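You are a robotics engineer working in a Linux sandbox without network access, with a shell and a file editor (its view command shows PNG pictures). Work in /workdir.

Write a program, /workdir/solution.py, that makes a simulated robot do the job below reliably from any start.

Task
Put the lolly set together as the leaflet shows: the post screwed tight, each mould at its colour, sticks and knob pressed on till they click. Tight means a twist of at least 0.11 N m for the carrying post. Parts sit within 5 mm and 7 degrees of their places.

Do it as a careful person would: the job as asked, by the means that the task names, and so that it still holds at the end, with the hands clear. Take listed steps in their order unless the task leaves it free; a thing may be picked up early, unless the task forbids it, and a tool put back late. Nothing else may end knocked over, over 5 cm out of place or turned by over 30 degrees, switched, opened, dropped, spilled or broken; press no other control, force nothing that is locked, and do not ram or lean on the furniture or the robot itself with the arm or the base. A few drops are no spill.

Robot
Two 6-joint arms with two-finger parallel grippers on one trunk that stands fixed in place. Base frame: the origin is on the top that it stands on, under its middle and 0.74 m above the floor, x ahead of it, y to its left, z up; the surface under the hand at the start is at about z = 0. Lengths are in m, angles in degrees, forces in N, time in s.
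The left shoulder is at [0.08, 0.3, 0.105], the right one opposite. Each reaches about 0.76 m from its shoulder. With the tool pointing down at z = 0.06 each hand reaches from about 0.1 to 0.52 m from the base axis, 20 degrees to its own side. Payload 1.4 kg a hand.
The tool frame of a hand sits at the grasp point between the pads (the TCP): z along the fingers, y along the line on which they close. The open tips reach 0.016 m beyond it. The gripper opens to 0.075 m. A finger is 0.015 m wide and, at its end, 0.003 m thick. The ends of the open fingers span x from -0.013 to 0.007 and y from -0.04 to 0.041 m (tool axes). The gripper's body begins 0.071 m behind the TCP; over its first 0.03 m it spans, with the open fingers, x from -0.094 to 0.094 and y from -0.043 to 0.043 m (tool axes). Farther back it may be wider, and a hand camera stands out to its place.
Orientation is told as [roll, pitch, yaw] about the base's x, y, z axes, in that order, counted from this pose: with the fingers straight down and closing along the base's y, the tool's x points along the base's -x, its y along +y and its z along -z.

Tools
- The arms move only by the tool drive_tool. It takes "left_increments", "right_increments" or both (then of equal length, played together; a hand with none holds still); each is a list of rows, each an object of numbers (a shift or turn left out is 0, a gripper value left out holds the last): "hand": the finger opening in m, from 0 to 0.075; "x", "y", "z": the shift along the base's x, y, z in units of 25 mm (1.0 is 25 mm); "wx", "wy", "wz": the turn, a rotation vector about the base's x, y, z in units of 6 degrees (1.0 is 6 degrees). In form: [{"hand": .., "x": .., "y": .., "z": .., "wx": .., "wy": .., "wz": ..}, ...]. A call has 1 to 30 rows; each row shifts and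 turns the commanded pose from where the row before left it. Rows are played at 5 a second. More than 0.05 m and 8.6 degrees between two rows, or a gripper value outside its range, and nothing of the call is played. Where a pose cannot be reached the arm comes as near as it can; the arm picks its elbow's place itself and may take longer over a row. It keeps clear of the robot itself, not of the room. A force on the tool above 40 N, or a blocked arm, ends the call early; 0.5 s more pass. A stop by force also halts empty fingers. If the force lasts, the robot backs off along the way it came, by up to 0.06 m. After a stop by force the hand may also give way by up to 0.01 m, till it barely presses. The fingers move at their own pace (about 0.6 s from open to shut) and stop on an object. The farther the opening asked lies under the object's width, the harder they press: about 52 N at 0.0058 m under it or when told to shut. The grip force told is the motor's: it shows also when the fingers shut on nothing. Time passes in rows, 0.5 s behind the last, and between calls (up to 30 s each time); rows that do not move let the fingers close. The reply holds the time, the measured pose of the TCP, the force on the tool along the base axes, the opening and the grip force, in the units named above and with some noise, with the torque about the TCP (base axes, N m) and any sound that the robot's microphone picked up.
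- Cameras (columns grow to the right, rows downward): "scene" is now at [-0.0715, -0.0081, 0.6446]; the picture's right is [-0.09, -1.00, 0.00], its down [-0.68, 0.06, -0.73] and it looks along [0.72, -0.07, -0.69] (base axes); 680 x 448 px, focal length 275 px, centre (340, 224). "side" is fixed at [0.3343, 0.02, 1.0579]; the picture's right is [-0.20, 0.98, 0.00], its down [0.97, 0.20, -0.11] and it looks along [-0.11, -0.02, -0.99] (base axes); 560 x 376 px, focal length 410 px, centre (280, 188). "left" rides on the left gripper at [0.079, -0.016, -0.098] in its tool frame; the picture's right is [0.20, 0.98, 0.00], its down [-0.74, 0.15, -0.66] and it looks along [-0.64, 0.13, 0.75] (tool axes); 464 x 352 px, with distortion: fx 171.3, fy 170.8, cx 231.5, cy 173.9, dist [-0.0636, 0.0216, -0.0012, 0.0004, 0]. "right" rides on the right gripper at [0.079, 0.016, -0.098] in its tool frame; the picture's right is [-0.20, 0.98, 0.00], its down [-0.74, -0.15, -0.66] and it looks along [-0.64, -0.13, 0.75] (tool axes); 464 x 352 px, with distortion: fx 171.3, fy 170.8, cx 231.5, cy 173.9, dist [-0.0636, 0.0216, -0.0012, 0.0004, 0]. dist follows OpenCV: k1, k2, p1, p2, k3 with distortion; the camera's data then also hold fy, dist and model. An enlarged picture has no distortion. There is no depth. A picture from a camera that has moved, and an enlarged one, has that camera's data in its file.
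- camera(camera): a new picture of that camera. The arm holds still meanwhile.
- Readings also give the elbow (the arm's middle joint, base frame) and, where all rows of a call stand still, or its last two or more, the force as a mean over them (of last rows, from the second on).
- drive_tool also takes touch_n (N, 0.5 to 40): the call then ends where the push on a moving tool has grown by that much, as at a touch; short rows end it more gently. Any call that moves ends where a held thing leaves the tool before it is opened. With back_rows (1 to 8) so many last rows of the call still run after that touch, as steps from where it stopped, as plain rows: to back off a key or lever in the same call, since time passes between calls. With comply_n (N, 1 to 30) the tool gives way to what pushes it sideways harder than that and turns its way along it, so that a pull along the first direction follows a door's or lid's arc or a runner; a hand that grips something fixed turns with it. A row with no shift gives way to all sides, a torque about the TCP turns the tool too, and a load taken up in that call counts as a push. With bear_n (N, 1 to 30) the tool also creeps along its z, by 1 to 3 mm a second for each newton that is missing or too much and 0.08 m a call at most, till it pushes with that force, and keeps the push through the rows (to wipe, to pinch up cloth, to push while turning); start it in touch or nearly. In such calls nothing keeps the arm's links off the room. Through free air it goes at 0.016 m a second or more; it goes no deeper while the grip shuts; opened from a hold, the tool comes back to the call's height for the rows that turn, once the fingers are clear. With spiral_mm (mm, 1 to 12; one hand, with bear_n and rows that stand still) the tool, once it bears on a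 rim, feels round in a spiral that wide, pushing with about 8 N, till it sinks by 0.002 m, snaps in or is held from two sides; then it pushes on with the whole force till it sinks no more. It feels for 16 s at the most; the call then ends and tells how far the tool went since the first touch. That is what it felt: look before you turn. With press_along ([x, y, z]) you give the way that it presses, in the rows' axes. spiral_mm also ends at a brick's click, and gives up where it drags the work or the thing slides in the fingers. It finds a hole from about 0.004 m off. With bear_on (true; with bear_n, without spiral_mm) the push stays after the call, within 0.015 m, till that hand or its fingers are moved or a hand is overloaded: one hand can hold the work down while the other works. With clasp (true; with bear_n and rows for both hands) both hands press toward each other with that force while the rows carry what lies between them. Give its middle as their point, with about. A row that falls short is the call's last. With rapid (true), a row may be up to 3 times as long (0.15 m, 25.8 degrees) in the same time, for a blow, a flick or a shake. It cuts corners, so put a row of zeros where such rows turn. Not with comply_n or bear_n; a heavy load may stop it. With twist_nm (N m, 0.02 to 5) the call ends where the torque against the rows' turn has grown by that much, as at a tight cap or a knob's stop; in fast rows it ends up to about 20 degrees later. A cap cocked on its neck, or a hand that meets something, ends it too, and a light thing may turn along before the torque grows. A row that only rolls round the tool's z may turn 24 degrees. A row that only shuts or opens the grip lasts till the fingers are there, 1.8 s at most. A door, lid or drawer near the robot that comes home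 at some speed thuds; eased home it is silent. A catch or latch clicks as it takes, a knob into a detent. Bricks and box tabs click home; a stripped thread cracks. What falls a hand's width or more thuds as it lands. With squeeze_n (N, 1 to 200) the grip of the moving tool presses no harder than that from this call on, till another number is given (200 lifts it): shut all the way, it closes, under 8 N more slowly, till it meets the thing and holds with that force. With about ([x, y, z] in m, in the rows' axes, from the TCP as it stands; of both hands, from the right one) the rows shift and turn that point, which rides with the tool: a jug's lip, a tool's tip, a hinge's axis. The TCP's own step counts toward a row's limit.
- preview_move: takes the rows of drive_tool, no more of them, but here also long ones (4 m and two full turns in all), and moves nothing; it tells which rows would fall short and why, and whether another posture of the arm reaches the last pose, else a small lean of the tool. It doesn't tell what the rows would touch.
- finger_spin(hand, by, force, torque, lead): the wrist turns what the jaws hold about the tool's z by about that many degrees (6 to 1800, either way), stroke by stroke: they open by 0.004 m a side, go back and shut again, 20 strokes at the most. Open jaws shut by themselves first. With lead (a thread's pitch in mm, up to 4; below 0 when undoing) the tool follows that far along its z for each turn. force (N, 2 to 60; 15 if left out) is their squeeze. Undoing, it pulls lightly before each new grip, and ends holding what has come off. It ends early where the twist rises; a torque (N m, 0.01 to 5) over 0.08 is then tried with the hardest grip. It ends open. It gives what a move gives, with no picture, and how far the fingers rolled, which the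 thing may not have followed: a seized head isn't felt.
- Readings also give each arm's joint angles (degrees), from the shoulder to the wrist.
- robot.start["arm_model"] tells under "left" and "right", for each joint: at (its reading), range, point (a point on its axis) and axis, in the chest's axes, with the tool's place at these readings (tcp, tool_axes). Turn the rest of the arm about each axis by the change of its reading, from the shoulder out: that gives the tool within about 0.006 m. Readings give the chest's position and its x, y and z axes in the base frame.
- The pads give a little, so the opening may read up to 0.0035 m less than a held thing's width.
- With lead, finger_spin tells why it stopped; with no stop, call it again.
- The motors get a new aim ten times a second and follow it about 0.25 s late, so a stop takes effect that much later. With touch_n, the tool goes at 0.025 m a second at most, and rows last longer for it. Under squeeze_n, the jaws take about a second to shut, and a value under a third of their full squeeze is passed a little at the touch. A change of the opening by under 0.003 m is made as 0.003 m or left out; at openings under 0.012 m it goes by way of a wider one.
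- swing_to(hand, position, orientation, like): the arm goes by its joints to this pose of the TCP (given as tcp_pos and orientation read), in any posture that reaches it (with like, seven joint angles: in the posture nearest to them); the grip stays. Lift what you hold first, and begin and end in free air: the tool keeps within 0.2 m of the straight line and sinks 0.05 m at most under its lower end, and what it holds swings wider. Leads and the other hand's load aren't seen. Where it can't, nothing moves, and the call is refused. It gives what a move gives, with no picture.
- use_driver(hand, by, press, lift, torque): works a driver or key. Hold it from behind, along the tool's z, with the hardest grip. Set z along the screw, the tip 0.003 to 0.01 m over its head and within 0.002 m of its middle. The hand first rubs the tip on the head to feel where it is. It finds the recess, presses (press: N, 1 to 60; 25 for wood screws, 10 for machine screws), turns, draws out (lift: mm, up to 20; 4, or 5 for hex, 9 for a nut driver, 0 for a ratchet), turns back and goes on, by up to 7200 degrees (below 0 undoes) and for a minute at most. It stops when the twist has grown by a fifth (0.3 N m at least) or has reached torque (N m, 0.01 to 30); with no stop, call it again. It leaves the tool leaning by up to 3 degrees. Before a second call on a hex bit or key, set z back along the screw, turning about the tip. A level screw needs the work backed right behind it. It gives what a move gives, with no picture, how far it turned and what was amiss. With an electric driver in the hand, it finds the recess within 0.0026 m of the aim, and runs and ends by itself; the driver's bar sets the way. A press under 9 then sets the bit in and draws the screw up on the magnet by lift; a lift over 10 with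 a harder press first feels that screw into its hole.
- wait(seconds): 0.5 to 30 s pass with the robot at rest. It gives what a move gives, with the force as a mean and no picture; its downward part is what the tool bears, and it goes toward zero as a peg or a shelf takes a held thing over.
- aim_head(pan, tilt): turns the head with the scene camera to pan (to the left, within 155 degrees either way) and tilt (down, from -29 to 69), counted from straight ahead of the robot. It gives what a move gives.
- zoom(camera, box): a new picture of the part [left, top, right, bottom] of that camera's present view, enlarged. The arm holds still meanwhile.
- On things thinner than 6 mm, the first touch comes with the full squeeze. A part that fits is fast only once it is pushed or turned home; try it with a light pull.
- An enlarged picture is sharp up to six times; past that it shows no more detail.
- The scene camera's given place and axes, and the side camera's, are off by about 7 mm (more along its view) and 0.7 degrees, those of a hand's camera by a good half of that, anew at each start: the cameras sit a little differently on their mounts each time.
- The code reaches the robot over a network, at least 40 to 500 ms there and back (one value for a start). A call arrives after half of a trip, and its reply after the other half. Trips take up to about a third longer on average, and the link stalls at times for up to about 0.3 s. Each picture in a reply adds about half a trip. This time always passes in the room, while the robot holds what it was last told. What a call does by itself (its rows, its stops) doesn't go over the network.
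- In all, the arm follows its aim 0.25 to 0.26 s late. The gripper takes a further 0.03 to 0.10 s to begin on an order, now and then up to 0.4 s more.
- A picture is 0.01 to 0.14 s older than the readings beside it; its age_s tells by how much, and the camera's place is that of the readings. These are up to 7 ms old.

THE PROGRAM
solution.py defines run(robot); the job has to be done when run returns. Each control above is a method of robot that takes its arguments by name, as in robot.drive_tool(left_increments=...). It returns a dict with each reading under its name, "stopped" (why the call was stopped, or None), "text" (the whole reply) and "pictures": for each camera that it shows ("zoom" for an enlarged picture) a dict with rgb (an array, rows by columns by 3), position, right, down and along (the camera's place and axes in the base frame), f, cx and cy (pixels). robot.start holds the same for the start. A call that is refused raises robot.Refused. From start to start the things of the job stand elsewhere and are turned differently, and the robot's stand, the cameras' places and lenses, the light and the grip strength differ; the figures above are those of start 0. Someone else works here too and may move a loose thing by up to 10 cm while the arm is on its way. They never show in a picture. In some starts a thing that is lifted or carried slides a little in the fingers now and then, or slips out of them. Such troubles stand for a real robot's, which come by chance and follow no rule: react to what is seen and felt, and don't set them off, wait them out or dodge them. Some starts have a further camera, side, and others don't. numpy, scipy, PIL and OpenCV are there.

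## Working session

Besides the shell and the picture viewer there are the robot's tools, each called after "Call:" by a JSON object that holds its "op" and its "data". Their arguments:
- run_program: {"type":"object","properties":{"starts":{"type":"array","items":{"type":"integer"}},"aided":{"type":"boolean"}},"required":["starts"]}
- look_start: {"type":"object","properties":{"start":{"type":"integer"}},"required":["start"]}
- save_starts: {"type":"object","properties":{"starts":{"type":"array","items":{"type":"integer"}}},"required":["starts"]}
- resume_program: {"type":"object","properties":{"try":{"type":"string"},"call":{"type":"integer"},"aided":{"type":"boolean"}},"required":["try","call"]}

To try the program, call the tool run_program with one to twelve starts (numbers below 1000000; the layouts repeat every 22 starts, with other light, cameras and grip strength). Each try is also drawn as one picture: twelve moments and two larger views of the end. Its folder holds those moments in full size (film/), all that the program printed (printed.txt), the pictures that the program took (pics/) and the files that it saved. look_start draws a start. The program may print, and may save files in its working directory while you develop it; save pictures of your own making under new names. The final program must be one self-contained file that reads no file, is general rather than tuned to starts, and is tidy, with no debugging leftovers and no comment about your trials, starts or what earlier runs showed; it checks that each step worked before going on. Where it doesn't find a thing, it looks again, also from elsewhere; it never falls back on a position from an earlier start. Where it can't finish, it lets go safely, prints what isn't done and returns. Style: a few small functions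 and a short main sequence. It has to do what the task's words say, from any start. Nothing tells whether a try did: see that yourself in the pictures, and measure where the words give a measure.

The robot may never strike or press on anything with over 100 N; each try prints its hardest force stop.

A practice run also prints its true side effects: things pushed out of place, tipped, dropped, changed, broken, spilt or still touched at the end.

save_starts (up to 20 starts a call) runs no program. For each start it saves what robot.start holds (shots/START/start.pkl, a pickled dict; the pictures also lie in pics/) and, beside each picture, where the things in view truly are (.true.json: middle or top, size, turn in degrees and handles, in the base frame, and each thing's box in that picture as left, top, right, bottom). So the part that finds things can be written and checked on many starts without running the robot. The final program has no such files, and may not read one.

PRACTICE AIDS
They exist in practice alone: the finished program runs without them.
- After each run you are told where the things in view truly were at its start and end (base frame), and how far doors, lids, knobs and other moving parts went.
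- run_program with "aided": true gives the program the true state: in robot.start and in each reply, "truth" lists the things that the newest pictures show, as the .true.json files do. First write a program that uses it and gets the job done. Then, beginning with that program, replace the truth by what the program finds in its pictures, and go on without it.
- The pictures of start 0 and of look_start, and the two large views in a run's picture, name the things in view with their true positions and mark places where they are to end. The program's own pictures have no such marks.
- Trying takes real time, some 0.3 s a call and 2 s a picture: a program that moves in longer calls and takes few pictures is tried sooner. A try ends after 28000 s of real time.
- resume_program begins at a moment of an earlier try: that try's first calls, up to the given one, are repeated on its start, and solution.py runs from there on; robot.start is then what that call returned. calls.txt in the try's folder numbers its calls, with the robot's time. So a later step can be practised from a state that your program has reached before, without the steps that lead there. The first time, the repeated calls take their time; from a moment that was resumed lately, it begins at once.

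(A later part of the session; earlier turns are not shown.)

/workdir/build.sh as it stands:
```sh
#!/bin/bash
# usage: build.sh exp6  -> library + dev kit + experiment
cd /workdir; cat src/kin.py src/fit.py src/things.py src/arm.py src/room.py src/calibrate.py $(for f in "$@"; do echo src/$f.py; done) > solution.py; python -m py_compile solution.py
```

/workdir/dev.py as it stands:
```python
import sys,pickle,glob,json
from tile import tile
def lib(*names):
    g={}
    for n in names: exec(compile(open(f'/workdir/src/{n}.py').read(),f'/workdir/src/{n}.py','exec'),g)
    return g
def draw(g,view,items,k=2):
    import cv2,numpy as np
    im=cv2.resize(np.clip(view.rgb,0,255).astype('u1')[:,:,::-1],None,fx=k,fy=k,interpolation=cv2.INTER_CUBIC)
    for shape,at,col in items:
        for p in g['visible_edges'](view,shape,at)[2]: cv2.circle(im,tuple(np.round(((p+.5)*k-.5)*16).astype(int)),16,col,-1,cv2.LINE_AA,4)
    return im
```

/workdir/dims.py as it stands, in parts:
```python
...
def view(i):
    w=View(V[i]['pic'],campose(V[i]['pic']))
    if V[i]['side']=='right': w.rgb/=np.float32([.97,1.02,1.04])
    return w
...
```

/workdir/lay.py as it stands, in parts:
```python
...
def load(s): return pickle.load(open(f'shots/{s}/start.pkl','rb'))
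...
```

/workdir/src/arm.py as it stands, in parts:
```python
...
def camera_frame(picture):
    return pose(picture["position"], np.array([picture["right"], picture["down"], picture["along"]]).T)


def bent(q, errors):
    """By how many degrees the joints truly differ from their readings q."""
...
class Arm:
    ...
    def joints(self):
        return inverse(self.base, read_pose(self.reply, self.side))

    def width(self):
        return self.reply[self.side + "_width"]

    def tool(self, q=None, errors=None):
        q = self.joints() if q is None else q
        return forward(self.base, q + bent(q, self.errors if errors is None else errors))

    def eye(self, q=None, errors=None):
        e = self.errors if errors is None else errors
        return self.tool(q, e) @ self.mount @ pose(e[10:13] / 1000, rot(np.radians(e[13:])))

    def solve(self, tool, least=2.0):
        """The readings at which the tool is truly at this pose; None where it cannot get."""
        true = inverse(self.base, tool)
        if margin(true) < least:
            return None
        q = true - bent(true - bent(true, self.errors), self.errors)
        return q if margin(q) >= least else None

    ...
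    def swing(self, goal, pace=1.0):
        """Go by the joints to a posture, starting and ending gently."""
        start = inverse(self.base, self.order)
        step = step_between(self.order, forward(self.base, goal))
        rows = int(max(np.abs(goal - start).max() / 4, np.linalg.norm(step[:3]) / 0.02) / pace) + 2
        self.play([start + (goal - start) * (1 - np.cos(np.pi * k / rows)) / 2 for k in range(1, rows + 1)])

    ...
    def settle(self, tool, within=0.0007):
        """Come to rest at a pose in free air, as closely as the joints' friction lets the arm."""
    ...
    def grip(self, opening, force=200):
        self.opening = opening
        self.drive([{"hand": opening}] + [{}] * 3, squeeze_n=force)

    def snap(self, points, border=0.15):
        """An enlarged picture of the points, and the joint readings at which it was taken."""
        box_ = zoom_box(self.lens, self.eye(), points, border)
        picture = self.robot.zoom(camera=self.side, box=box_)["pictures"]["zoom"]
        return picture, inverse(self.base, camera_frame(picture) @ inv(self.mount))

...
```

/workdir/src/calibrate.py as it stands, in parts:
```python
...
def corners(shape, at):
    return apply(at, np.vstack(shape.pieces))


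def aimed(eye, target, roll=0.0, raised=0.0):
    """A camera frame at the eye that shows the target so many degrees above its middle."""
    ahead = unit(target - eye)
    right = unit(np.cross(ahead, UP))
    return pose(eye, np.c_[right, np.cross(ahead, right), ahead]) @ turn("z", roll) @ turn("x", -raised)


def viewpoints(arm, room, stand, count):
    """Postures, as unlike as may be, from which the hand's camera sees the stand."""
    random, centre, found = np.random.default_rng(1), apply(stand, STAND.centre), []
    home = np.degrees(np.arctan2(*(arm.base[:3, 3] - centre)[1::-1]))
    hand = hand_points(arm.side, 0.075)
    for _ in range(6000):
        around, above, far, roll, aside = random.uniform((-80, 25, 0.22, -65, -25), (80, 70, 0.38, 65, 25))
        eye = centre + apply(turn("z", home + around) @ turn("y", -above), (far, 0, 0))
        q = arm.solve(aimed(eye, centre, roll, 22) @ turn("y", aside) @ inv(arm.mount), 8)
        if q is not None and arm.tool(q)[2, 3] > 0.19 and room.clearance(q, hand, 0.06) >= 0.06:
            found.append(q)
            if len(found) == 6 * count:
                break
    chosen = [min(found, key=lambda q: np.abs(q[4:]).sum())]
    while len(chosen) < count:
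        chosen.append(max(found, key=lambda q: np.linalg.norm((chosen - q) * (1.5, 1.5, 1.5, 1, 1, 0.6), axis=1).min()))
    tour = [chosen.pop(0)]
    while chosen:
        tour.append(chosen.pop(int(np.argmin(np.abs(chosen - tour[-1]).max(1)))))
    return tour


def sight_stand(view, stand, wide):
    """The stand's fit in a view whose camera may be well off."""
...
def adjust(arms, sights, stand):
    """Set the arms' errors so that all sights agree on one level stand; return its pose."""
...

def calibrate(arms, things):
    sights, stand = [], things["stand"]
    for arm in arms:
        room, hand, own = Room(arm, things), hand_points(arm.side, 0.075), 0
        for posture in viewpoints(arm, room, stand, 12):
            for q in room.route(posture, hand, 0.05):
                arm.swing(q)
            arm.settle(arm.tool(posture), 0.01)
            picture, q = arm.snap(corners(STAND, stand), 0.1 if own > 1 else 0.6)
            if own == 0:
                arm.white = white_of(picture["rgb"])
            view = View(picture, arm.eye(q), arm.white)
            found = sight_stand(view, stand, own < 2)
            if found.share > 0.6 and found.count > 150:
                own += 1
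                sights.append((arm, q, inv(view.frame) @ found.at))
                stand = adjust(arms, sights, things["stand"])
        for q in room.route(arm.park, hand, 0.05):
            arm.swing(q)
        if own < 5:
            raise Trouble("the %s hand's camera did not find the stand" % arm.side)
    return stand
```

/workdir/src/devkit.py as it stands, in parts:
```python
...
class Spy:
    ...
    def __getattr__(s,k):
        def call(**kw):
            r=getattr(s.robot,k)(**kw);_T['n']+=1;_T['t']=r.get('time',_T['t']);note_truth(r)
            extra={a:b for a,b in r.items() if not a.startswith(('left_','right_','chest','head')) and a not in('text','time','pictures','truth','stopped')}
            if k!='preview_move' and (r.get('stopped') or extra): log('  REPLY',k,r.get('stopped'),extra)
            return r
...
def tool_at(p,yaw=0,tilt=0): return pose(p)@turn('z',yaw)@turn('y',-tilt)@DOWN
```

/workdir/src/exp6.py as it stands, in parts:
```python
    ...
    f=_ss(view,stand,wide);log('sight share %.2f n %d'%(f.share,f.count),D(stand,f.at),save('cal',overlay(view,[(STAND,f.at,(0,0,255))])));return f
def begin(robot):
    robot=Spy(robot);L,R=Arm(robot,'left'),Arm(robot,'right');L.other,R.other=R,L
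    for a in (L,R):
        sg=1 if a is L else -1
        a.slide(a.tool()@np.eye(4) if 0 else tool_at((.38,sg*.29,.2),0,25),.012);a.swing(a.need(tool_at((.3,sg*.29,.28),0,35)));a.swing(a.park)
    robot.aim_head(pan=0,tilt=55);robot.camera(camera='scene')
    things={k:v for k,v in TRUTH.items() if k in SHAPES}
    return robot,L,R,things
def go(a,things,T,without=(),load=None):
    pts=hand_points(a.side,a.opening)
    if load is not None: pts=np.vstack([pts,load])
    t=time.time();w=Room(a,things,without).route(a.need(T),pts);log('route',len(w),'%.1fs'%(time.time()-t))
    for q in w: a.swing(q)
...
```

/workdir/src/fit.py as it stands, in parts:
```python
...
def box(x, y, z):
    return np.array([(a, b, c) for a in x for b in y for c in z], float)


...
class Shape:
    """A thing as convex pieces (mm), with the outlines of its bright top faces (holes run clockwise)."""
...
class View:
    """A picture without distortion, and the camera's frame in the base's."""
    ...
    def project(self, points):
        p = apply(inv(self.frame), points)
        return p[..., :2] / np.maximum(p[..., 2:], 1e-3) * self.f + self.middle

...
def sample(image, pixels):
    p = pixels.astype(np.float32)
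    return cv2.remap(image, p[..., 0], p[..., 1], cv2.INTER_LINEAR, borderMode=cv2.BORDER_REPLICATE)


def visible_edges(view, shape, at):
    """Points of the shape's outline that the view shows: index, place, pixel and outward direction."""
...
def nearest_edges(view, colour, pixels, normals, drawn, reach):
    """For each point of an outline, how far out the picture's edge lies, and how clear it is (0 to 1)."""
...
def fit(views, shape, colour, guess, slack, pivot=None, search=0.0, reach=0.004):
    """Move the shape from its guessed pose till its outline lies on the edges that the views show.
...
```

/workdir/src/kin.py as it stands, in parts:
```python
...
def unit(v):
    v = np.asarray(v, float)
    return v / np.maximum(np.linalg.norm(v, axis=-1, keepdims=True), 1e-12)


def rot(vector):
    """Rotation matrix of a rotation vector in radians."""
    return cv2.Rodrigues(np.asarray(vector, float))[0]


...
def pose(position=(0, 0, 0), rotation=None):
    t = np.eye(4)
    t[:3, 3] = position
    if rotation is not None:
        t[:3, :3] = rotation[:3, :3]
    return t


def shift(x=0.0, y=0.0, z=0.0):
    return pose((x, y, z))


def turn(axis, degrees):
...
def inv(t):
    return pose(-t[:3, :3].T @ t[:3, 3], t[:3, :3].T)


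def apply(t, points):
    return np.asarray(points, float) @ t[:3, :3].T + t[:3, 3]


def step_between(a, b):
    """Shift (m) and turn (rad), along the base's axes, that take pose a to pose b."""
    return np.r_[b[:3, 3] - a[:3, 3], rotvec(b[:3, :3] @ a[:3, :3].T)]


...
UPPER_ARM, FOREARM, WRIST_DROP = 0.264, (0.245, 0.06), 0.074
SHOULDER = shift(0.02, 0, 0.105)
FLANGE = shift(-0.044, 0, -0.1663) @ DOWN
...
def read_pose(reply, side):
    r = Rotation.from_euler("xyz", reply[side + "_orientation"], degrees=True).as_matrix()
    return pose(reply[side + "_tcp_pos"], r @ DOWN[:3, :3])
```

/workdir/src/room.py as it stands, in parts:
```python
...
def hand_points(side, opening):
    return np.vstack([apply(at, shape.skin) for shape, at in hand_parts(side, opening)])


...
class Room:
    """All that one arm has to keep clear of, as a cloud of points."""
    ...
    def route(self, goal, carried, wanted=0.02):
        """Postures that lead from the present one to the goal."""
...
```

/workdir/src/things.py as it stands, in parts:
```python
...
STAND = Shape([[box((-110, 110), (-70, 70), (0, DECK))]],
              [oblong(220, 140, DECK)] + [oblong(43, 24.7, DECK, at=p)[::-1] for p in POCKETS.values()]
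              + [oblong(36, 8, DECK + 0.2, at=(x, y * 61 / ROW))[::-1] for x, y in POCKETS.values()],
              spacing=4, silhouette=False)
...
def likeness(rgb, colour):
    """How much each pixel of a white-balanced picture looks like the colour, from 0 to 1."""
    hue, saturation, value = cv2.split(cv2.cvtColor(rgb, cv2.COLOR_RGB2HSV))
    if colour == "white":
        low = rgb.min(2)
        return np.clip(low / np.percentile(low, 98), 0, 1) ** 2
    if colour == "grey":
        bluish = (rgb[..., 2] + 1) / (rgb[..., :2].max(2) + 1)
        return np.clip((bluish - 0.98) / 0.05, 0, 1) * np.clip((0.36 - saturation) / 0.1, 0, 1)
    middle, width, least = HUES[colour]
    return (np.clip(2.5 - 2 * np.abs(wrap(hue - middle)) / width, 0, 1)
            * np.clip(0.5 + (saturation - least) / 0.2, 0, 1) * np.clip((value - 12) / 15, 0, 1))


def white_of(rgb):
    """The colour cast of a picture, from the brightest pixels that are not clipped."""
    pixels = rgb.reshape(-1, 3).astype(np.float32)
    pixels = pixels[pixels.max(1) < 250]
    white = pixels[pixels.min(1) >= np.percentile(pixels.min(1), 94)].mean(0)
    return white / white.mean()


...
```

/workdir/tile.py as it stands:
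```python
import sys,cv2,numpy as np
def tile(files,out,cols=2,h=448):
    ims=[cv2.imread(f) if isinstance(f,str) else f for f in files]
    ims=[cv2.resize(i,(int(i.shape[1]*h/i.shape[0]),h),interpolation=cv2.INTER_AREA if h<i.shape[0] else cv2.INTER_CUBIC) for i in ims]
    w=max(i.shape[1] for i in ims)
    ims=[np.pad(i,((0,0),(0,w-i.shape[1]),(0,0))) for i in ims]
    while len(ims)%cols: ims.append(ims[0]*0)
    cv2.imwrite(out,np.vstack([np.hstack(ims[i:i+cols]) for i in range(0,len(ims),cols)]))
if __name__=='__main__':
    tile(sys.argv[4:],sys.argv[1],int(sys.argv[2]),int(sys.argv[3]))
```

```bash
cd /workdir; cat > /tmp/an.py <<'E'
import sys;sys.path[:0]=['/workdir']
from dev import *
g=lib('kin','fit','things','arm','room');globals().update(g)
ims=[]
for s in (1,9):
  V=pickle.load(open(f'runs/006_start{s}/views.pkl','rb'))
  for o in V:
    if o['name']=='tips' and o['width']>.02:
        v=View(o['pic'],inv(o['tool'])@camera_frame(o['pic']))
        im=cv2.resize(o['pic']['rgb'][:,:,::-1],None,fx=1,fy=1).copy()
        for sg in(1,-1):
            for z in(16,7,0,-20):
                p=v.project(np.array([.007,sg*o['width']/2,z/1000]));cv2.circle(im,tuple(np.round(p).astype(int)),2,(0,0,255),-1)
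        ims.append(im);print(s,o['side'],o['width'])
tile(ims,'/tmp/a.png',4,300)
E
python /tmp/an.py
```

```text
1 left 0.075
1 left 0.0304
1 right 0.075
1 right 0.0303
9 left 0.075
9 left 0.0301
9 right 0.075
9 right 0.0298
```

View /tmp/a.png

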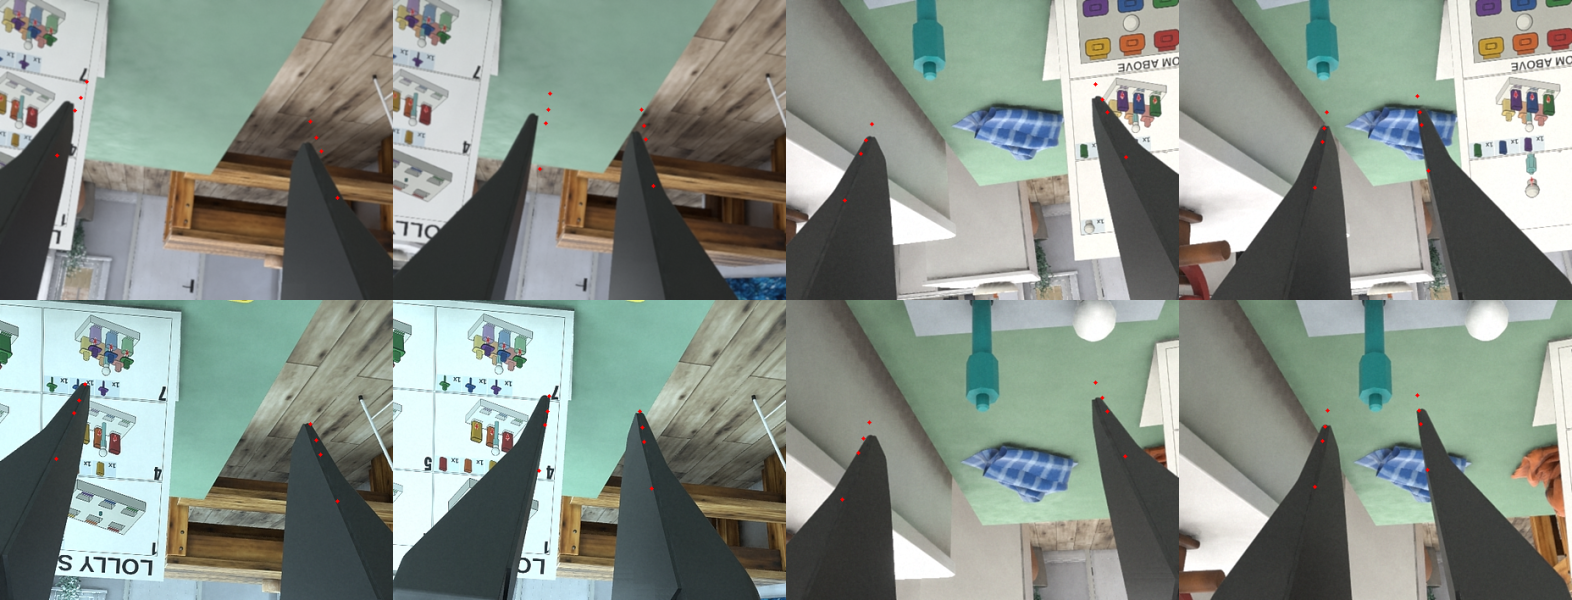

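```bash
cd /workdir; python - <<'E'
s=open('src/things.py').read()
s=s.replace('''    if colour == "grey":''','''    if colour == "dark":
        return np.clip(2.2 - value / 55, 0, 1)
    if colour == "grey":''')
open('src/things.py','w').write(s)
E
cat > /tmp/an.py <<'E'
import sys;sys.path[:0]=['/workdir']
from dev import *
g=lib('kin','fit','things','arm','room');globals().update(g)
np.set_printoptions(precision=2,suppress=True,linewidth=200)
sets={}
for s in (1,9):
  for o in pickle.load(open(f'runs/006_start{s}/views.pkl','rb')):
    if o['name']=='tips' and o['width']>.02: sets.setdefault((s,o['side']),[]).append((View(o['pic'],inv(o['tool'])@camera_frame(o['pic'])),o['width']*500))
# extract silhouettes in tool coordinates on plane x=7 (with per-set tip alignment) to see the shape
ims=[]
for k,vs in sets.items():
  for v,w in vs[:1]:
    for sg in(1,-1):
        yy,zz=np.meshgrid(np.arange(-15,20,.125),np.arange(22,-22,-.125))
        p=np.stack([np.full(yy.shape,7),sg*(w+yy),zz],-1)/1000
        im=np.clip(sample(v.rgb,v.project(p))*1.8,0,255).astype('u1')[:,:,::-1].copy()
        for y in range(-15,20,5): im[::4,(y+15)*8]=(0,0,255) if y==0 else (0,200,0)
        for z in range(20,-22,-5): im[(22-z)*8,::4]=(0,0,255) if z==0 else (0,200,0)
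        ims.append(im)
tile(ims,'/tmp/a.png',4,352)
E
python /tmp/an.py
```

```text
(no output)
```

View /tmp/a.png

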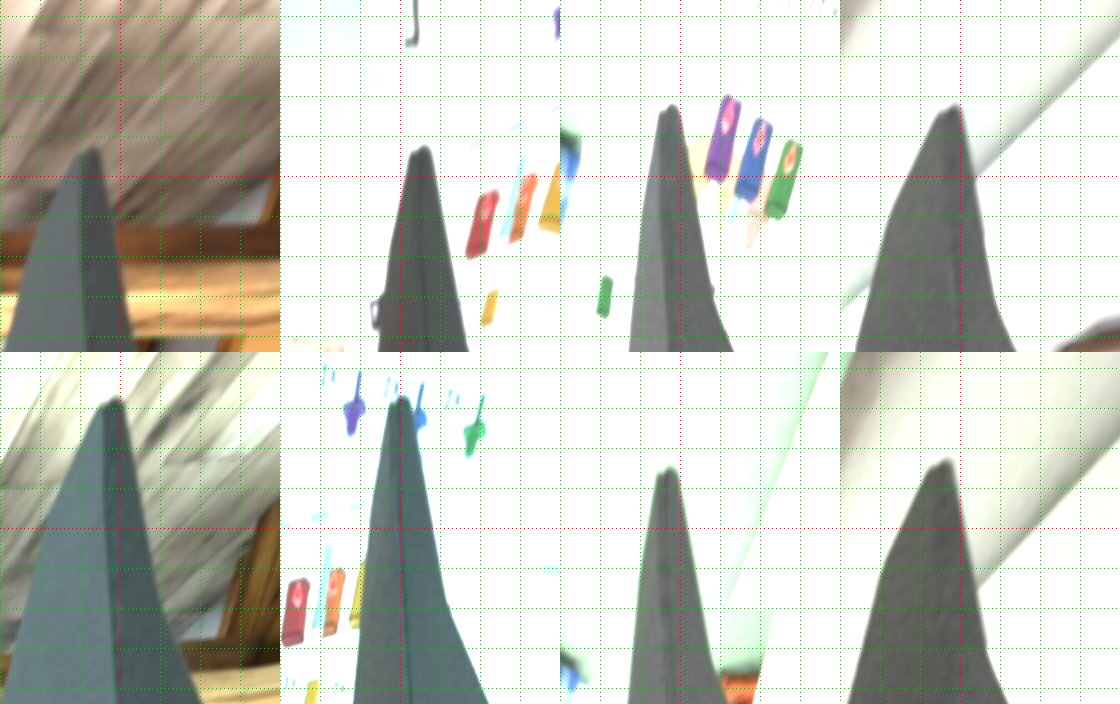

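```bash
cd /workdir; cat > /tmp/an.py <<'E'
import sys;sys.path[:0]=['/workdir']
from dev import *
from lay import load
g=lib('kin','fit','things','arm','room');globals().update(g)
np.set_printoptions(precision=2,suppress=True,linewidth=200)
sets={}
for s in (1,9):
  for o in pickle.load(open(f'runs/006_start{s}/views.pkl','rb')):
    if o['name']=='tips' and o['width']>.02: sets.setdefault((s,o['side']),[]).append((View(o['pic'],inv(o['tool'])@camera_frame(o['pic'])),o['width']*500))
def tips(d,w):
    return Shape([[box((d[0],7),(s*w,s*(w+d[1])),(16,)),box((d[2],7),(s*w,s*(w+d[3])),(6,)),box((d[4],7),(s*w,s*(w+d[5])),(-4,))] for s in(1,-1)],spacing=1)
d=np.array([2,1.8,-6,3.4,-13,5.2]);at={k:np.eye(4) for k in sets}
def cost(d,first=False):
    c=0
    for k,vs in sets.items():
        fs=[fit([v],tips(d,w),'dark',at[k],(6,6,8,.01,.01,.01),search=.01 if first else 0,reach=.002 if first else .0008) for v,w in vs]
        at[k]=fs[0].at
        for (v,w),f in zip(vs,fs):
            sh=tips(d,w);i,p,px,n=visible_edges(v,sh,at[k]);m,cl=nearest_edges(v,'dark',px,n,sh.drawn[i],4)
            c+=np.mean(np.minimum(m[(cl>.3)]**2,2))
        if first: print(k,[(f.at[:3,3]*1000,round(f.share,2)) for f in fs])
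    return c
cost(d,True)
from scipy.optimize import minimize
o=minimize(cost,d,method='Powell',options=dict(maxfev=150,xtol=.05));print(o.x,o.fun,cost(d));d=o.x;cost(d,True)
R={'left':[],'right':[]}
for s in range(26):
    st=load(s)
    for side in R:
        p=st['pictures'][side];K=np.array([[p['f'],0,p['cx']-.5],[0,p['fy'],p['cy']-.5],[0,0,1]]);K2=np.array([[450,0,231.5],[0,450,175.5],[0,0,1.]])
        m=cv2.initUndistortRectifyMap(K,p['dist'],None,K2,(464,352),cv2.CV_32FC1)
        v=View(dict(rgb=cv2.remap(p['rgb'],*m,cv2.INTER_CUBIC),f=450,cx=232,cy=176),inv(read_pose(st,side))@camera_frame(p))
        f=fit([v],tips(d,st[side+'_width']*500),'dark',np.eye(4),(6,6,8,.01,.01,.01),search=.012,reach=.002)
        if f.share>.45: R[side].append(f.at[:3,3]*1000)
for side in R: print(side,len(R[side]),np.mean(R[side],0),np.median(R[side],0),np.std(R[side],0))
E
time python /tmp/an.py
```

```text
(1, 'left') [(array([-4.47, -2.58,  1.11]), np.float64(0.32)), (array([-4.54, -2.72,  0.1 ]), np.float64(0.43))]
(1, 'right') [(array([-3.14, -0.78, -2.36]), np.float64(0.31)), (array([-3.18, -0.75,  0.08]), np.float64(0.51))]
(9, 'left') [(array([-1.71, -0.11,  3.12]), np.float64(0.31)), (array([-3.08,  0.29,  8.86]), np.float64(0.43))]
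(9, 'right') [(array([-6.07, -2.17,  0.04]), np.float64(0.3)), (array([-5.62, -0.96,  5.25]), np.float64(0.44))]
numpy/_core/fromnumeric.py:3860: RuntimeWarning: Mean of empty slice.
  return _methods._mean(a, axis=axis, dtype=dtype,
numpy/_core/_methods.py:144: RuntimeWarning: invalid value encountered in scalar divide
  ret = ret.dtype.type(ret / rcount)
Traceback (most recent call last):
  File "/tmp/an.py", line 25, in <module>
    o=minimize(cost,d,method='Powell',options=dict(maxfev=150,xtol=.05));print(o.x,o.fun,cost(d));d=o.x;cost(d,True)
  File "/tmp/an.py", line 19, in cost
    sh=tips(d,w);i,p,px,n=visible_edges(v,sh,at[k]);m,cl=nearest_edges(v,'dark',px,n,sh.drawn[i],4)
                                                         ~~~~~~~~~~~~~^^^^^^^^^^^^^^^^^^^^^^^^^^^^^
  File "/workdir/src/fit.py", line 158, in nearest_edges
    rgb, like = sample(view.rgb, line), sample(view.likeness(colour), line)
                ~~~~~~^^^^^^^^^^^^^^^^
  File "/workdir/src/fit.py", line 116, in sample
    return cv2.remap(image, p[..., 0], p[..., 1], cv2.INTER_LINEAR, borderMode=cv2.BORDER_REPLICATE)
           ~~~~~~~~~^^^^^^^^^^^^^^^^^^^^^^^^^^^^^^^^^^^^^^^^^^^^^^^^^^^^^^^^^^^^^^^^^^^^^^^^^^^^^^^^
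cv2.error: OpenCV(4.12.0) /io/opencv/modules/imgproc/src/imgwarp.cpp:1703: error: (-215:Assertion failed) !_map1.empty() in function 'remap'


real	0m13.932s
user	0m13.825s
sys	0m0.196s
```

```bash
cd /workdir; cat > /tmp/tips.py <<'E'
def tip_pixel(view, behind, tip):
    """The point of a fingertip in a view, told from the same view without the finger there."""
    pixel, up = view.project(tip), unit(view.project(tip + (0, 0, 0.001)) - view.project(tip))
    scale = view.f / np.linalg.norm(tip - view.frame[:3, 3])
    rows, columns = np.indices(view.rgb.shape[:2])
    offsets = np.dstack([columns, rows]) - pixel
    near = np.linalg.norm(offsets, axis=2) < 0.013 * scale
    contrast = behind.rgb - np.percentile(view.rgb[near], 8, axis=0)
    size = (contrast ** 2).sum(2)
    covered = near & (size > 900) & (((behind.rgb - view.rgb) * contrast).sum(2) > 0.45 * size)
    count, labels, stats, _ = cv2.connectedComponentsWithStats(covered.astype(np.uint8))
    if count < 2:
        return pixel + 50
    points = offsets[labels == 1 + np.argmax(stats[1:, cv2.CC_STAT_AREA])]
    return pixel + points[points @ up > (points @ up).max() - 0.0005 * scale].mean(0)
E
cat > /tmp/an.py <<'E'
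import sys;sys.path[:0]=['/workdir']
from dev import *
from lay import load
g=lib('kin','fit','things','arm','room');globals().update(g)
exec(open('/tmp/tips.py').read())
np.set_printoptions(precision=2,suppress=True,linewidth=200)
sets={}
for s in (1,9):
  for o in pickle.load(open(f'runs/006_start{s}/views.pkl','rb')):
    if o['name']=='tips' and o['width']>.02: sets.setdefault((s,o['side']),[]).append((View(o['pic'],inv(o['tool'])@camera_frame(o['pic'])),o['width']))
for k,vs in sets.items():
    T=[];Px=[]
    for (v,w),(b,_) in zip(vs,vs[::-1]):
        for sg in(1,-1):
            t=np.array([.007,sg*(w/2+.0008),.012]);T.append(t);Px.append(tip_pixel(v,b,t))
    o=least_squares(lambda x:(v.project(np.array(T)+x/1000)-Px).ravel(),np.zeros(3));print(k,o.x,o.fun,v.f,vs[0][0].middle-vs[1][0].middle)
R={'left':[],'right':[]}
for s in range(26):
    st=load(s)
    for side in R:
        p=st['pictures'][side];K=np.array([[p['f'],0,p['cx']-.5],[0,p['fy'],p['cy']-.5],[0,0,1]]);K2=np.array([[450,0,231.5],[0,450,175.5],[0,0,1.]])
        m=cv2.initUndistortRectifyMap(K,p['dist'],None,K2,(464,352),cv2.CV_32FC1);rgb=cv2.remap(p['rgb'],*m,cv2.INTER_CUBIC)
        fr=inv(read_pose(st,side))@camera_frame(p);v=View(dict(rgb=rgb,f=450,cx=232,cy=176),fr)
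        b=View(dict(rgb=cv2.dilate(cv2.medianBlur(rgb,5),np.ones((1,61),'u1')),f=450,cx=232,cy=176),fr)
        T=np.array([[.007,sg*(.0375+.0008),.012] for sg in(1,-1)]);Px=[tip_pixel(v,b,t) for t in T]
        o=least_squares(lambda x:(v.project(T+x/1000)-Px).ravel(),np.zeros(3))
        if abs(o.fun).max()<1.5: R[side].append(o.x)
for side in R: print(side,len(R[side]),np.mean(R[side],0),np.median(R[side],0),np.std(R[side],0))
E
time python /tmp/an.py
```

```text
(1, 'left') [-1.05 -2.53 -4.21] [  5.43  -7.35   0.35  -7.14 -10.81  19.66   4.96  -4.76] 483.6 [0. 0.]
(1, 'right') [-5.21 -0.9   3.7 ] [-0.5   1.1  -1.18 -0.26  0.39 -0.69  1.28 -0.2 ] 483.6 [0. 0.]
(9, 'left') [-3.9   0.12  9.49] [ 0.57 -1.29 -1.5   1.72 -1.3  -1.09  2.26  0.52] 483.6 [0. 0.]
(9, 'right') [-6.36 -0.72  4.76] [ 0.66 -1.03 -0.43  0.55 -1.75  0.57  1.53 -0.04] 489.8 [0. 0.]
left 8 [-0.91  0.09  7.76] [-0.35 -0.12  4.77] [2.33 2.7  6.99]
right 4 [0.95 1.41 3.17] [0.68 1.76 3.62] [1.55 0.8  1.74]
real	0m3.716s
user	0m3.816s
sys	0m0.209s
```

```bash
cd /workdir; python - <<'E'
s=open('src/calibrate.py').read()
s=s.replace("random.uniform((-80, 25, 0.22, -65, -25), (80, 70, 0.38, 65, 25))","random.uniform((-90, 20, 0.2, 120, -30), (90, 75, 0.38, 240, 30))")
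s=s.replace('''def calibrate(''',open('/tmp/tips.py').read()+'''

def calibrate(''')
open('src/calibrate.py','w').write(s)
s=open('src/devkit.py').read()
s=s.replace("not a.startswith(('left_','right_','chest','head'))","not a.startswith(('left_','right_','chest','head','left joints','right joints','taken','stop')) and 'times;' not in a")
open('src/devkit.py','w').write(s)
s=open('src/exp6.py').read()
open('src/expkit.py','w').write(s[s.index('def begin'):s.index('def run')])
E
cat > src/exp7.py <<'E'
def run(robot):
    robot,L,R,things=begin(robot);out=[];tips=[];stand=things['stand']
    for arm in (L,R):
        room,hand=Room(arm,things),hand_points(arm.side,.075);S=[]
        for k,posture in enumerate(viewpoints(arm,room,stand,36)):
            for q in room.route(posture,hand,.05): arm.swing(q)
            arm.settle(arm.tool(posture),.01)
            picture,q=arm.snap(corners(STAND,stand),.1 if k>1 else .6)
            if k==0: arm.white=white_of(picture['rgb'])
            view=View(picture,arm.eye(q),arm.white);f=sight_stand(view,stand,k<2)
            out.append(dict(side=arm.side,q=q,seen=inv(view.frame)@f.at,share=f.share,mount=arm.mount,S=things['stand'],pic=picture))
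            if f.share>.6 and k<6: S.append((arm,q,out[-1]['seen']));stand=adjust([arm],S,things['stand'])
        for T in (tool_at((.2,.05 if arm is L else -.05,.17),-50 if arm is L else 50,0),):
            go(arm,things,T)
            for w in (.075,.035,.075):
                arm.grip(w);p,q=arm.snap(apply(arm.tool(),box((.007,),(-.045,.045),(.016,))),.05);tips.append(dict(side=arm.side,pic=p,w=arm.width(),mount=arm.mount))
        go(arm,things,arm.tool(arm.park))
    # side view of the right gripper
    go(R,things,tool_at((.27,-.03,.2),20,60));R.settle(tool_at((.27,-.03,.2),20,60));side=[]
    for w in (.075,.02):
      R.grip(w)
      for eye in ((.2,.23,.25),):
        for roll in (180,150,210,120,240,90,270):
            T=aimed(np.array(eye),apply(R.tool(),(0,0,-.07)),roll,25)@inv(L.mount)
            if L.solve(T) is not None: break
        go(L,things,T);L.settle(T);p,q=L.snap(apply(R.tool(),box((-.1,.1),(-.05,.05),(.02,-.17))),.05);side.append(dict(pic=p,ql=q,qr=R.joints(),w=R.width()))
    pickle.dump((out,tips,side),open('cal.pkl','wb'))
E
./build.sh devkit expkit exp7
```

```text
(no output)
```

Call:
{"op": "run_program", "data": {"starts": [9,16], "aided": true}}

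```text
start 9: the program ran to its end; ended at 562 s after 256 calls; force stops 0; side effects: none; picture: runs/012_start9/film.png
truly, at the start (base frame, m): lolly stand middle [0.33, -0.001, 0.023], turned 1.0 degrees; red lolly mould middle [0.389, 0.229, 0.049], turned -92.0 degrees; orange lolly mould middle [0.307, 0.157, 0.049], turned -92.0 degrees; yellow lolly mould middle [0.391, 0.303, 0.049], turned -92.0 degrees; green lolly mould middle [0.309, 0.231, 0.049], turned -92.0 degrees; blue lolly mould middle [0.387, 0.155, 0.049], turned -92.0 degrees; purple lolly mould middle [0.311, 0.305, 0.049], turned -92.0 degrees; carrying post middle [0.442, -0.307, 0.072], turned -94.0 degrees; ball knob middle [0.448, -0.217, 0.056], turned -94.0 degrees; red lolly stick middle [0.277, -0.324, 0.056], turned -94.0 degrees; orange lolly stick middle [0.357, -0.33, 0.056], turned -94.0 degrees; yellow lolly stick middle [0.288, -0.177, 0.056], turned -94.0 degrees; green lolly stick middle [0.362, -0.256, 0.056], turned -94.0 degrees; blue lolly stick middle [0.282, -0.25, 0.056], turned -94.0 degrees; purple lolly stick middle [0.368, -0.182, 0.056], turned -94.0 degrees; tall drainer middle [0.367, -0.257, 0.032], turned -94.0 degrees
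truly, at the end (base frame, m): lolly stand middle [0.33, -0.001, 0.023], turned 1.0 degrees; red lolly mould middle [0.389, 0.229, 0.049], turned -92.0 degrees; orange lolly mould middle [0.307, 0.157, 0.049], turned -92.0 degrees; yellow lolly mould middle [0.391, 0.303, 0.049], turned -92.0 degrees; green lolly mould middle [0.309, 0.231, 0.049], turned -92.0 degrees; blue lolly mould middle [0.387, 0.155, 0.049], turned -92.0 degrees; purple lolly mould middle [0.311, 0.305, 0.049], turned -92.0 degrees; carrying post middle [0.442, -0.307, 0.072], turned -94.0 degrees; ball knob middle [0.448, -0.217, 0.056], turned -94.0 degrees; red lolly stick middle [0.277, -0.324, 0.056], turned -94.0 degrees; orange lolly stick middle [0.357, -0.33, 0.056], turned -94.0 degrees; yellow lolly stick middle [0.288, -0.177, 0.056], turned -94.0 degrees; green lolly stick middle [0.362, -0.256, 0.056], turned -94.0 degrees; blue lolly stick middle [0.282, -0.25, 0.056], turned -94.0 degrees; purple lolly stick middle [0.368, -0.182, 0.056], turned -94.0 degrees; tall drainer middle [0.367, -0.257, 0.032], turned -94.0 degrees

start 16: the program ran to its end; ended at 509 s after 256 calls; force stops 0; side effects: none; picture: runs/012_start16/film.png
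truly, at the start (base frame, m): lolly stand middle [0.334, -0.007, 0.023], turned -148.0 degrees; red lolly mould middle [0.4, 0.245, 0.049], turned -90.0 degrees; orange lolly mould middle [0.32, 0.171, 0.049], turned -90.0 degrees; yellow lolly mould middle [0.4, 0.319, 0.049], turned -90.0 degrees; green lolly mould middle [0.32, 0.245, 0.049], turned -90.0 degrees; blue lolly mould middle [0.4, 0.171, 0.049], turned -90.0 degrees; purple lolly mould middle [0.32, 0.319, 0.049], turned -90.0 degrees; carrying post middle [0.436, -0.308, 0.072], turned -94.0 degrees; ball knob middle [0.442, -0.218, 0.056], turned -94.0 degrees; red lolly stick middle [0.271, -0.326, 0.056], turned -94.0 degrees; orange lolly stick middle [0.351, -0.331, 0.056], turned -94.0 degrees; yellow lolly stick middle [0.282, -0.178, 0.056], turned -94.0 degrees; green lolly stick middle [0.356, -0.258, 0.056], turned -94.0 degrees; blue lolly stick middle [0.277, -0.252, 0.056], turned -94.0 degrees; purple lolly stick middle [0.362, -0.184, 0.056], turned -94.0 degrees; tall drainer middle [0.361, -0.258, 0.032], turned -94.0 degrees
truly, at the end (base frame, m): lolly stand middle [0.334, -0.007, 0.023], turned -148.0 degrees; red lolly mould middle [0.4, 0.245, 0.049], turned -90.0 degrees; orange lolly mould middle [0.32, 0.171, 0.049], turned -90.0 degrees; yellow lolly mould middle [0.4, 0.319, 0.049], turned -90.0 degrees; green lolly mould middle [0.32, 0.245, 0.049], turned -90.0 degrees; blue lolly mould middle [0.4, 0.171, 0.049], turned -90.0 degrees; purple lolly mould middle [0.32, 0.319, 0.049], turned -90.0 degrees; carrying post middle [0.436, -0.308, 0.072], turned -94.0 degrees; ball knob middle [0.442, -0.218, 0.056], turned -94.0 degrees; red lolly stick middle [0.271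, -0.326, 0.056], turned -94.0 degrees; orange lolly stick middle [0.351, -0.331, 0.056], turned -94.0 degrees; yellow lolly stick middle [0.282, -0.178, 0.056], turned -94.0 degrees; green lolly stick middle [0.356, -0.258, 0.056], turned -94.0 degrees; blue lolly stick middle [0.277, -0.252, 0.056], turned -94.0 degrees; purple lolly stick middle [0.362, -0.184, 0.056], turned -94.0 degrees; tall drainer middle [0.361, -0.258, 0.032], turned -94.0 degrees
```

```bash
cd /workdir; cat > calib3.py <<'E'
import sys;sys.path[:0]=['/workdir']
from dev import *
g=lib('kin','fit','things','arm','room','calibrate');globals().update(g)
np.set_printoptions(precision=2,suppress=True,linewidth=220)
def grav(q):
    e=np.zeros(16);e[6:10]=1;return bent(q,e)
def fwd(base,q,l):
    return base@turn('z',q[0])@SHOULDER@shift(l[0]/1000)@turn('y',q[1])@shift(z=UPPER_ARM+l[1]/1000)@turn('y',q[2]-90)@shift(FOREARM[0]+l[2]/1000,0,FOREARM[1])@turn('y',q[3]-90)@shift(z=-WRIST_DROP+l[3]/1000)@turn('x',-q[4])@turn('z',-q[5])@shift(l[4]/1000,0,l[5]/1000)@FLANGE
M={}
for s in (9,16):
  out,tips,side_=pickle.load(open(f'runs/012_start{s}/cal.pkl','rb'))
  for side in('left','right'):
    d=[o for o in out if o['side']==side and o['share']>.8];base=shift(.06,.3 if side=='left' else -.3);mount=d[0]['mount']
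    vs=[(View(o['pic'],mount),o['w']) for o in tips if o['side']==side][:2];T=[];Px=[]
    for (v,w),(b,_) in zip(vs,vs[::-1]):
        for sg in(1,-1):
            t=np.array([.007,sg*(w/2+.0008),.016]);T.append(t);Px.append((tip_pixel(v,b,t)-v.middle)/v.f)
    T=np.array(T);Px=np.array(Px)
    def tipres(m):
        p=apply(inv(m),T);return (p[:,:2]/p[:,2:]-Px).ravel()*130
    o=least_squares(lambda x:tipres(mount@pose(x/1000)),np.zeros(3));print(s,side,len(d),'tips->mount',o.x,'res mm',abs(o.fun).max().round(2),'q range',np.min([o['q'] for o in d],0).round(),np.max([o['q'] for o in d],0).round())
    for use in ('g','gp','gb','gl','gpb','gpbl','gpbla','gpblc'):
        u=lambda c:float(c in use)
        def model(x,q):
            qq=q+x[:6]+u('g')*x[12:18]*grav(q)+u('a')*x[29:35]*(q-(0,20,60,0,0,0))/50
            m=mount@pose(x[6:9]/1000,rot(np.radians(x[9:12])))
            return fwd(base@pose(u('p')*x[18:21]/1000,rot(u('b')*np.radians([x[21],x[22],0]))),qq,u('l')*x[23:29]),m
        def err(x,d):
            r=[]
            for o in d:
                t,m=model(x,o['q']);seen=o['seen']@shift(z=.046);seen=pose(seen[:3,3]*(1+u('c')*x[38]/100),seen)
                e=step_between(o['S']@shift(x[35]/1000,x[36]/1000,.046)@turn('z',x[37]),t@m@seen);r.append(np.r_[e[:3]*1000,np.degrees(e[3:])*5])
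            return np.array(r)
        def res(x,d): return np.r_[err(x,d).ravel(),tipres(model(x,d[0]['q'])[1])/.3,x[:6]/3,x[6:9]/5,x[9:12]/.4,x[12:18]/1,x[18:21]/5,x[21:23]/.6,x[23:29]/2,x[29:35]/.5,x[35:38]/.3,x[38]/1]
        x=least_squares(res,np.zeros(39),args=(d,)).x;M[s,side,use]=x
        cv=[]
        for k in range(3):
            xx=least_squares(res,x,args=(d[k::3],),max_nfev=4).x;cv.append(err(xx,[o for i,o in enumerate(d) if i%3!=k]))
        print('  ',use.ljust(6),'%3.0f'%(err(x,d)**2).sum(),'cv12',np.vstack(cv).std(0)/[1,1,1,5,5,5],*[f'{c}{x[a:b]}' for c,a,b in(('g',13,17),('p',18,21),('b',21,23),('l',23,29),('a',29,35),('c',38,39)) if c in use and (len(use)<5 or c==use[-1])])
E
python calib3.py
```

```text
9 left 36 tips->mount [  2.77   2.98 -16.91] res mm 3.21 q range [ -73.  -47.   53.   23.  -42. -103.] [-12.  24. 134.  80.  58. 107.]
   g      243 cv12 [1.72 1.71 1.63 0.23 0.22 0.18] g[-0.06  0.63 -0.44 -0.18]
   gp     107 cv12 [1.78 1.25 1.44 0.14 0.12 0.16] g[ 0.04  0.    0.36 -0.67] p[ 6.32 -3.27 10.61]
   gb     218 cv12 [1.74 1.56 1.4  0.22 0.23 0.22] g[-0.05  0.61 -0.45  0.17] b[0.71 0.06]
   gl     117 cv12 [0.85 1.42 1.04 0.15 0.08 0.13] g[ 0.03  0.18 -0.08 -0.43] l[ 5.32  0.89  2.07  3.75  5.85 -7.95]
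   gpb     74 cv12 [1.75 1.2  1.12 0.11 0.14 0.17] g[ 0.04  0.    0.37 -0.85] p[ 8.43 -2.02 10.35] b[ 0.25 -0.44]
   gpbl    30 cv12 [0.69 0.64 0.66 0.12 0.08 0.1 ] g[ 0.05 -0.01  0.38 -0.77] p[ 8.41 -1.39  9.3 ] b[ 0.19 -0.46] l[ 0.65 -0.1   0.17 -0.49  5.77 -5.62]
   gpbla   26 cv12 [0.7  0.63 0.65 0.12 0.09 0.07] a[ 0.09 -0.06 -0.11 -0.04 -0.18 -0.05]
   gpblc   30 cv12 [0.72 0.65 0.69 0.12 0.08 0.1 ] c[-0.06]
9 right 36 tips->mount [-1.84 -2.57 -4.1 ] res mm 3.46 q range [   8.  -50.   59.   21.  -51. -106.] [ 71.  23. 137.  79.  43. 110.]
   g      603 cv12 [1.71 2.64 2.37 0.5  0.33 0.14] g[-0.18  0.91 -1.03  0.83]
   gp     114 cv12 [0.9  0.97 1.18 0.23 0.09 0.09] g[ 0.01  0.04  0.24 -0.38] p[14.88  7.    9.41]
   gb     548 cv12 [1.68 2.33 2.15 0.52 0.31 0.15] g[-0.18  0.93 -1.07  1.28] b[-0.92  0.21]
   gl     311 cv12 [1.52 2.56 1.46 0.25 0.11 0.11] g[0.   0.1  0.02 0.28] l[10.12  1.35  5.36  5.53 -0.55 -3.69]
   gpb     45 cv12 [0.7  0.68 0.74 0.15 0.08 0.09] g[ 0.01  0.07  0.28 -1.09] p[17.82  6.61  9.47] b[ 0.21 -0.91]
   gpbl    42 cv12 [0.68 0.76 0.66 0.12 0.09 0.09] g[ 0.03  0.03  0.28 -0.89] p[17.35  6.02  7.63] b[ 0.17 -0.88] l[ 1.51  0.75  0.83  0.06 -0.31  0.95]
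   gpbla   40 cv12 [0.68 0.77 0.67 0.12 0.09 0.1 ] a[-0.01  0.04 -0.06 -0.02 -0.17 -0.02]
   gpblc   41 cv12 [0.68 0.78 0.66 0.12 0.09 0.09] c[-0.09]
16 left 36 tips->mount [ 8.8   1.5  -0.72] res mm 3.44 q range [ -71.  -46.   49.   21.  -42. -103.] [-14.  26. 133.  81.  59. 107.]
   g      242 cv12 [2.02 1.76 1.74 0.24 0.22 0.2 ] g[-0.02  0.5  -0.25 -0.22]
   gp     146 cv12 [1.98 1.21 1.57 0.17 0.12 0.2 ] g[ 0.04 -0.03  0.33 -0.61] p[ 4.19 -1.7  10.39]
   gb     201 cv12 [1.97 1.6  1.5  0.21 0.22 0.22] g[-0.02  0.5  -0.31  0.  ] b[ 0.68 -0.09]
   gl     128 cv12 [1.2  1.52 1.2  0.16 0.11 0.14] g[ 0.03  0.22 -0.19 -0.44] l[ 4.06  1.09  1.11  3.52  5.62 -6.41]
   gpb    100 cv12 [1.86 1.13 1.29 0.12 0.15 0.19] g[ 0.04  0.    0.27 -0.72] p[ 6.44 -0.14 10.03] b[ 0.38 -0.43]
   gpbl    44 cv12 [0.85 0.78 0.9  0.11 0.09 0.11] g[ 0.05  0.04  0.23 -0.78] p[6.12 0.61 9.58] b[ 0.29 -0.49] l[ 0.45  0.21  0.22 -0.29  5.52 -5.48]
   gpbla   42 cv12 [0.89 0.81 0.9  0.11 0.09 0.1 ] a[ 0.08 -0.07 -0.09  0.02 -0.17 -0.02]
   gpblc   44 cv12 [0.86 0.79 0.91 0.11 0.09 0.11] c[-0.22]
16 right 36 tips->mount [-1.02 -2.94 -3.75] res mm 6.06 q range [   7.  -50.   60.   22.  -50. -109.] [ 75.  23. 136.  80.  49.  93.]
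   g      186 cv12 [1.43 1.22 1.41 0.19 0.15 0.18] g[ 0.03  0.34 -0.27 -0.35]
   gp     150 cv12 [1.27 1.08 1.37 0.19 0.15 0.18] g[ 0.05  0.04  0.06 -0.26] p[-2.42  0.6   9.19]
   gb     106 cv12 [1.32 1.12 1.02 0.15 0.17 0.13] g[ 0.02  0.4  -0.3  -0.67] b[-0.2  -0.77]
   gl     148 cv12 [1.03 1.   1.28 0.19 0.1  0.17] g[ 0.03  0.28 -0.34 -0.18] l[ 1.49 -0.66 -1.02  1.21  3.75 -2.32]
   gpb     68 cv12 [1.13 0.92 0.98 0.14 0.17 0.14] g[ 0.05  0.06  0.09 -0.7 ] p[ 0.6  -1.06  9.35] b[-0.19 -0.81]
   gpbl    40 cv12 [0.62 0.59 0.75 0.15 0.11 0.1 ] g[ 0.05  0.11  0.13 -0.84] p[ 0.58 -1.35  9.69] b[-0.11 -0.88] l[-0.07 -0.06 -0.38 -0.7   3.56 -4.  ]
   gpbla   36 cv12 [0.59 0.58 0.74 0.14 0.12 0.1 ] a[ 0.05  0.29 -0.21 -0.3  -0.16 -0.04]
   gpblc   39 cv12 [0.63 0.58 0.75 0.15 0.11 0.1 ] c[-0.48]
```

```bash
cd /workdir; python - <<'E'
import sys;sys.path[:0]=['/workdir']
from dev import *
out,tips,side=pickle.load(open('runs/012_start9/cal.pkl','rb'))
print([(o['w'],o['pic']['f'],o['pic']['cx'],o['pic']['cy']) for o in tips])
tile([o['pic']['rgb'][:,:,::-1].copy() for o in tips[:2]+tips[3:5]+side],'/tmp/a.png',3,300)
E
```

```text
[(0.075, 670.4, 230.1, 290.7), (0.035, 670.4, 230.1, 290.7), (0.075, 670.4, 230.1, 290.7), (0.075, 669.3, 232.1, 274.4), (0.035, 669.3, 232.1, 274.4), (0.075, 669.3, 232.1, 274.4)]
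```

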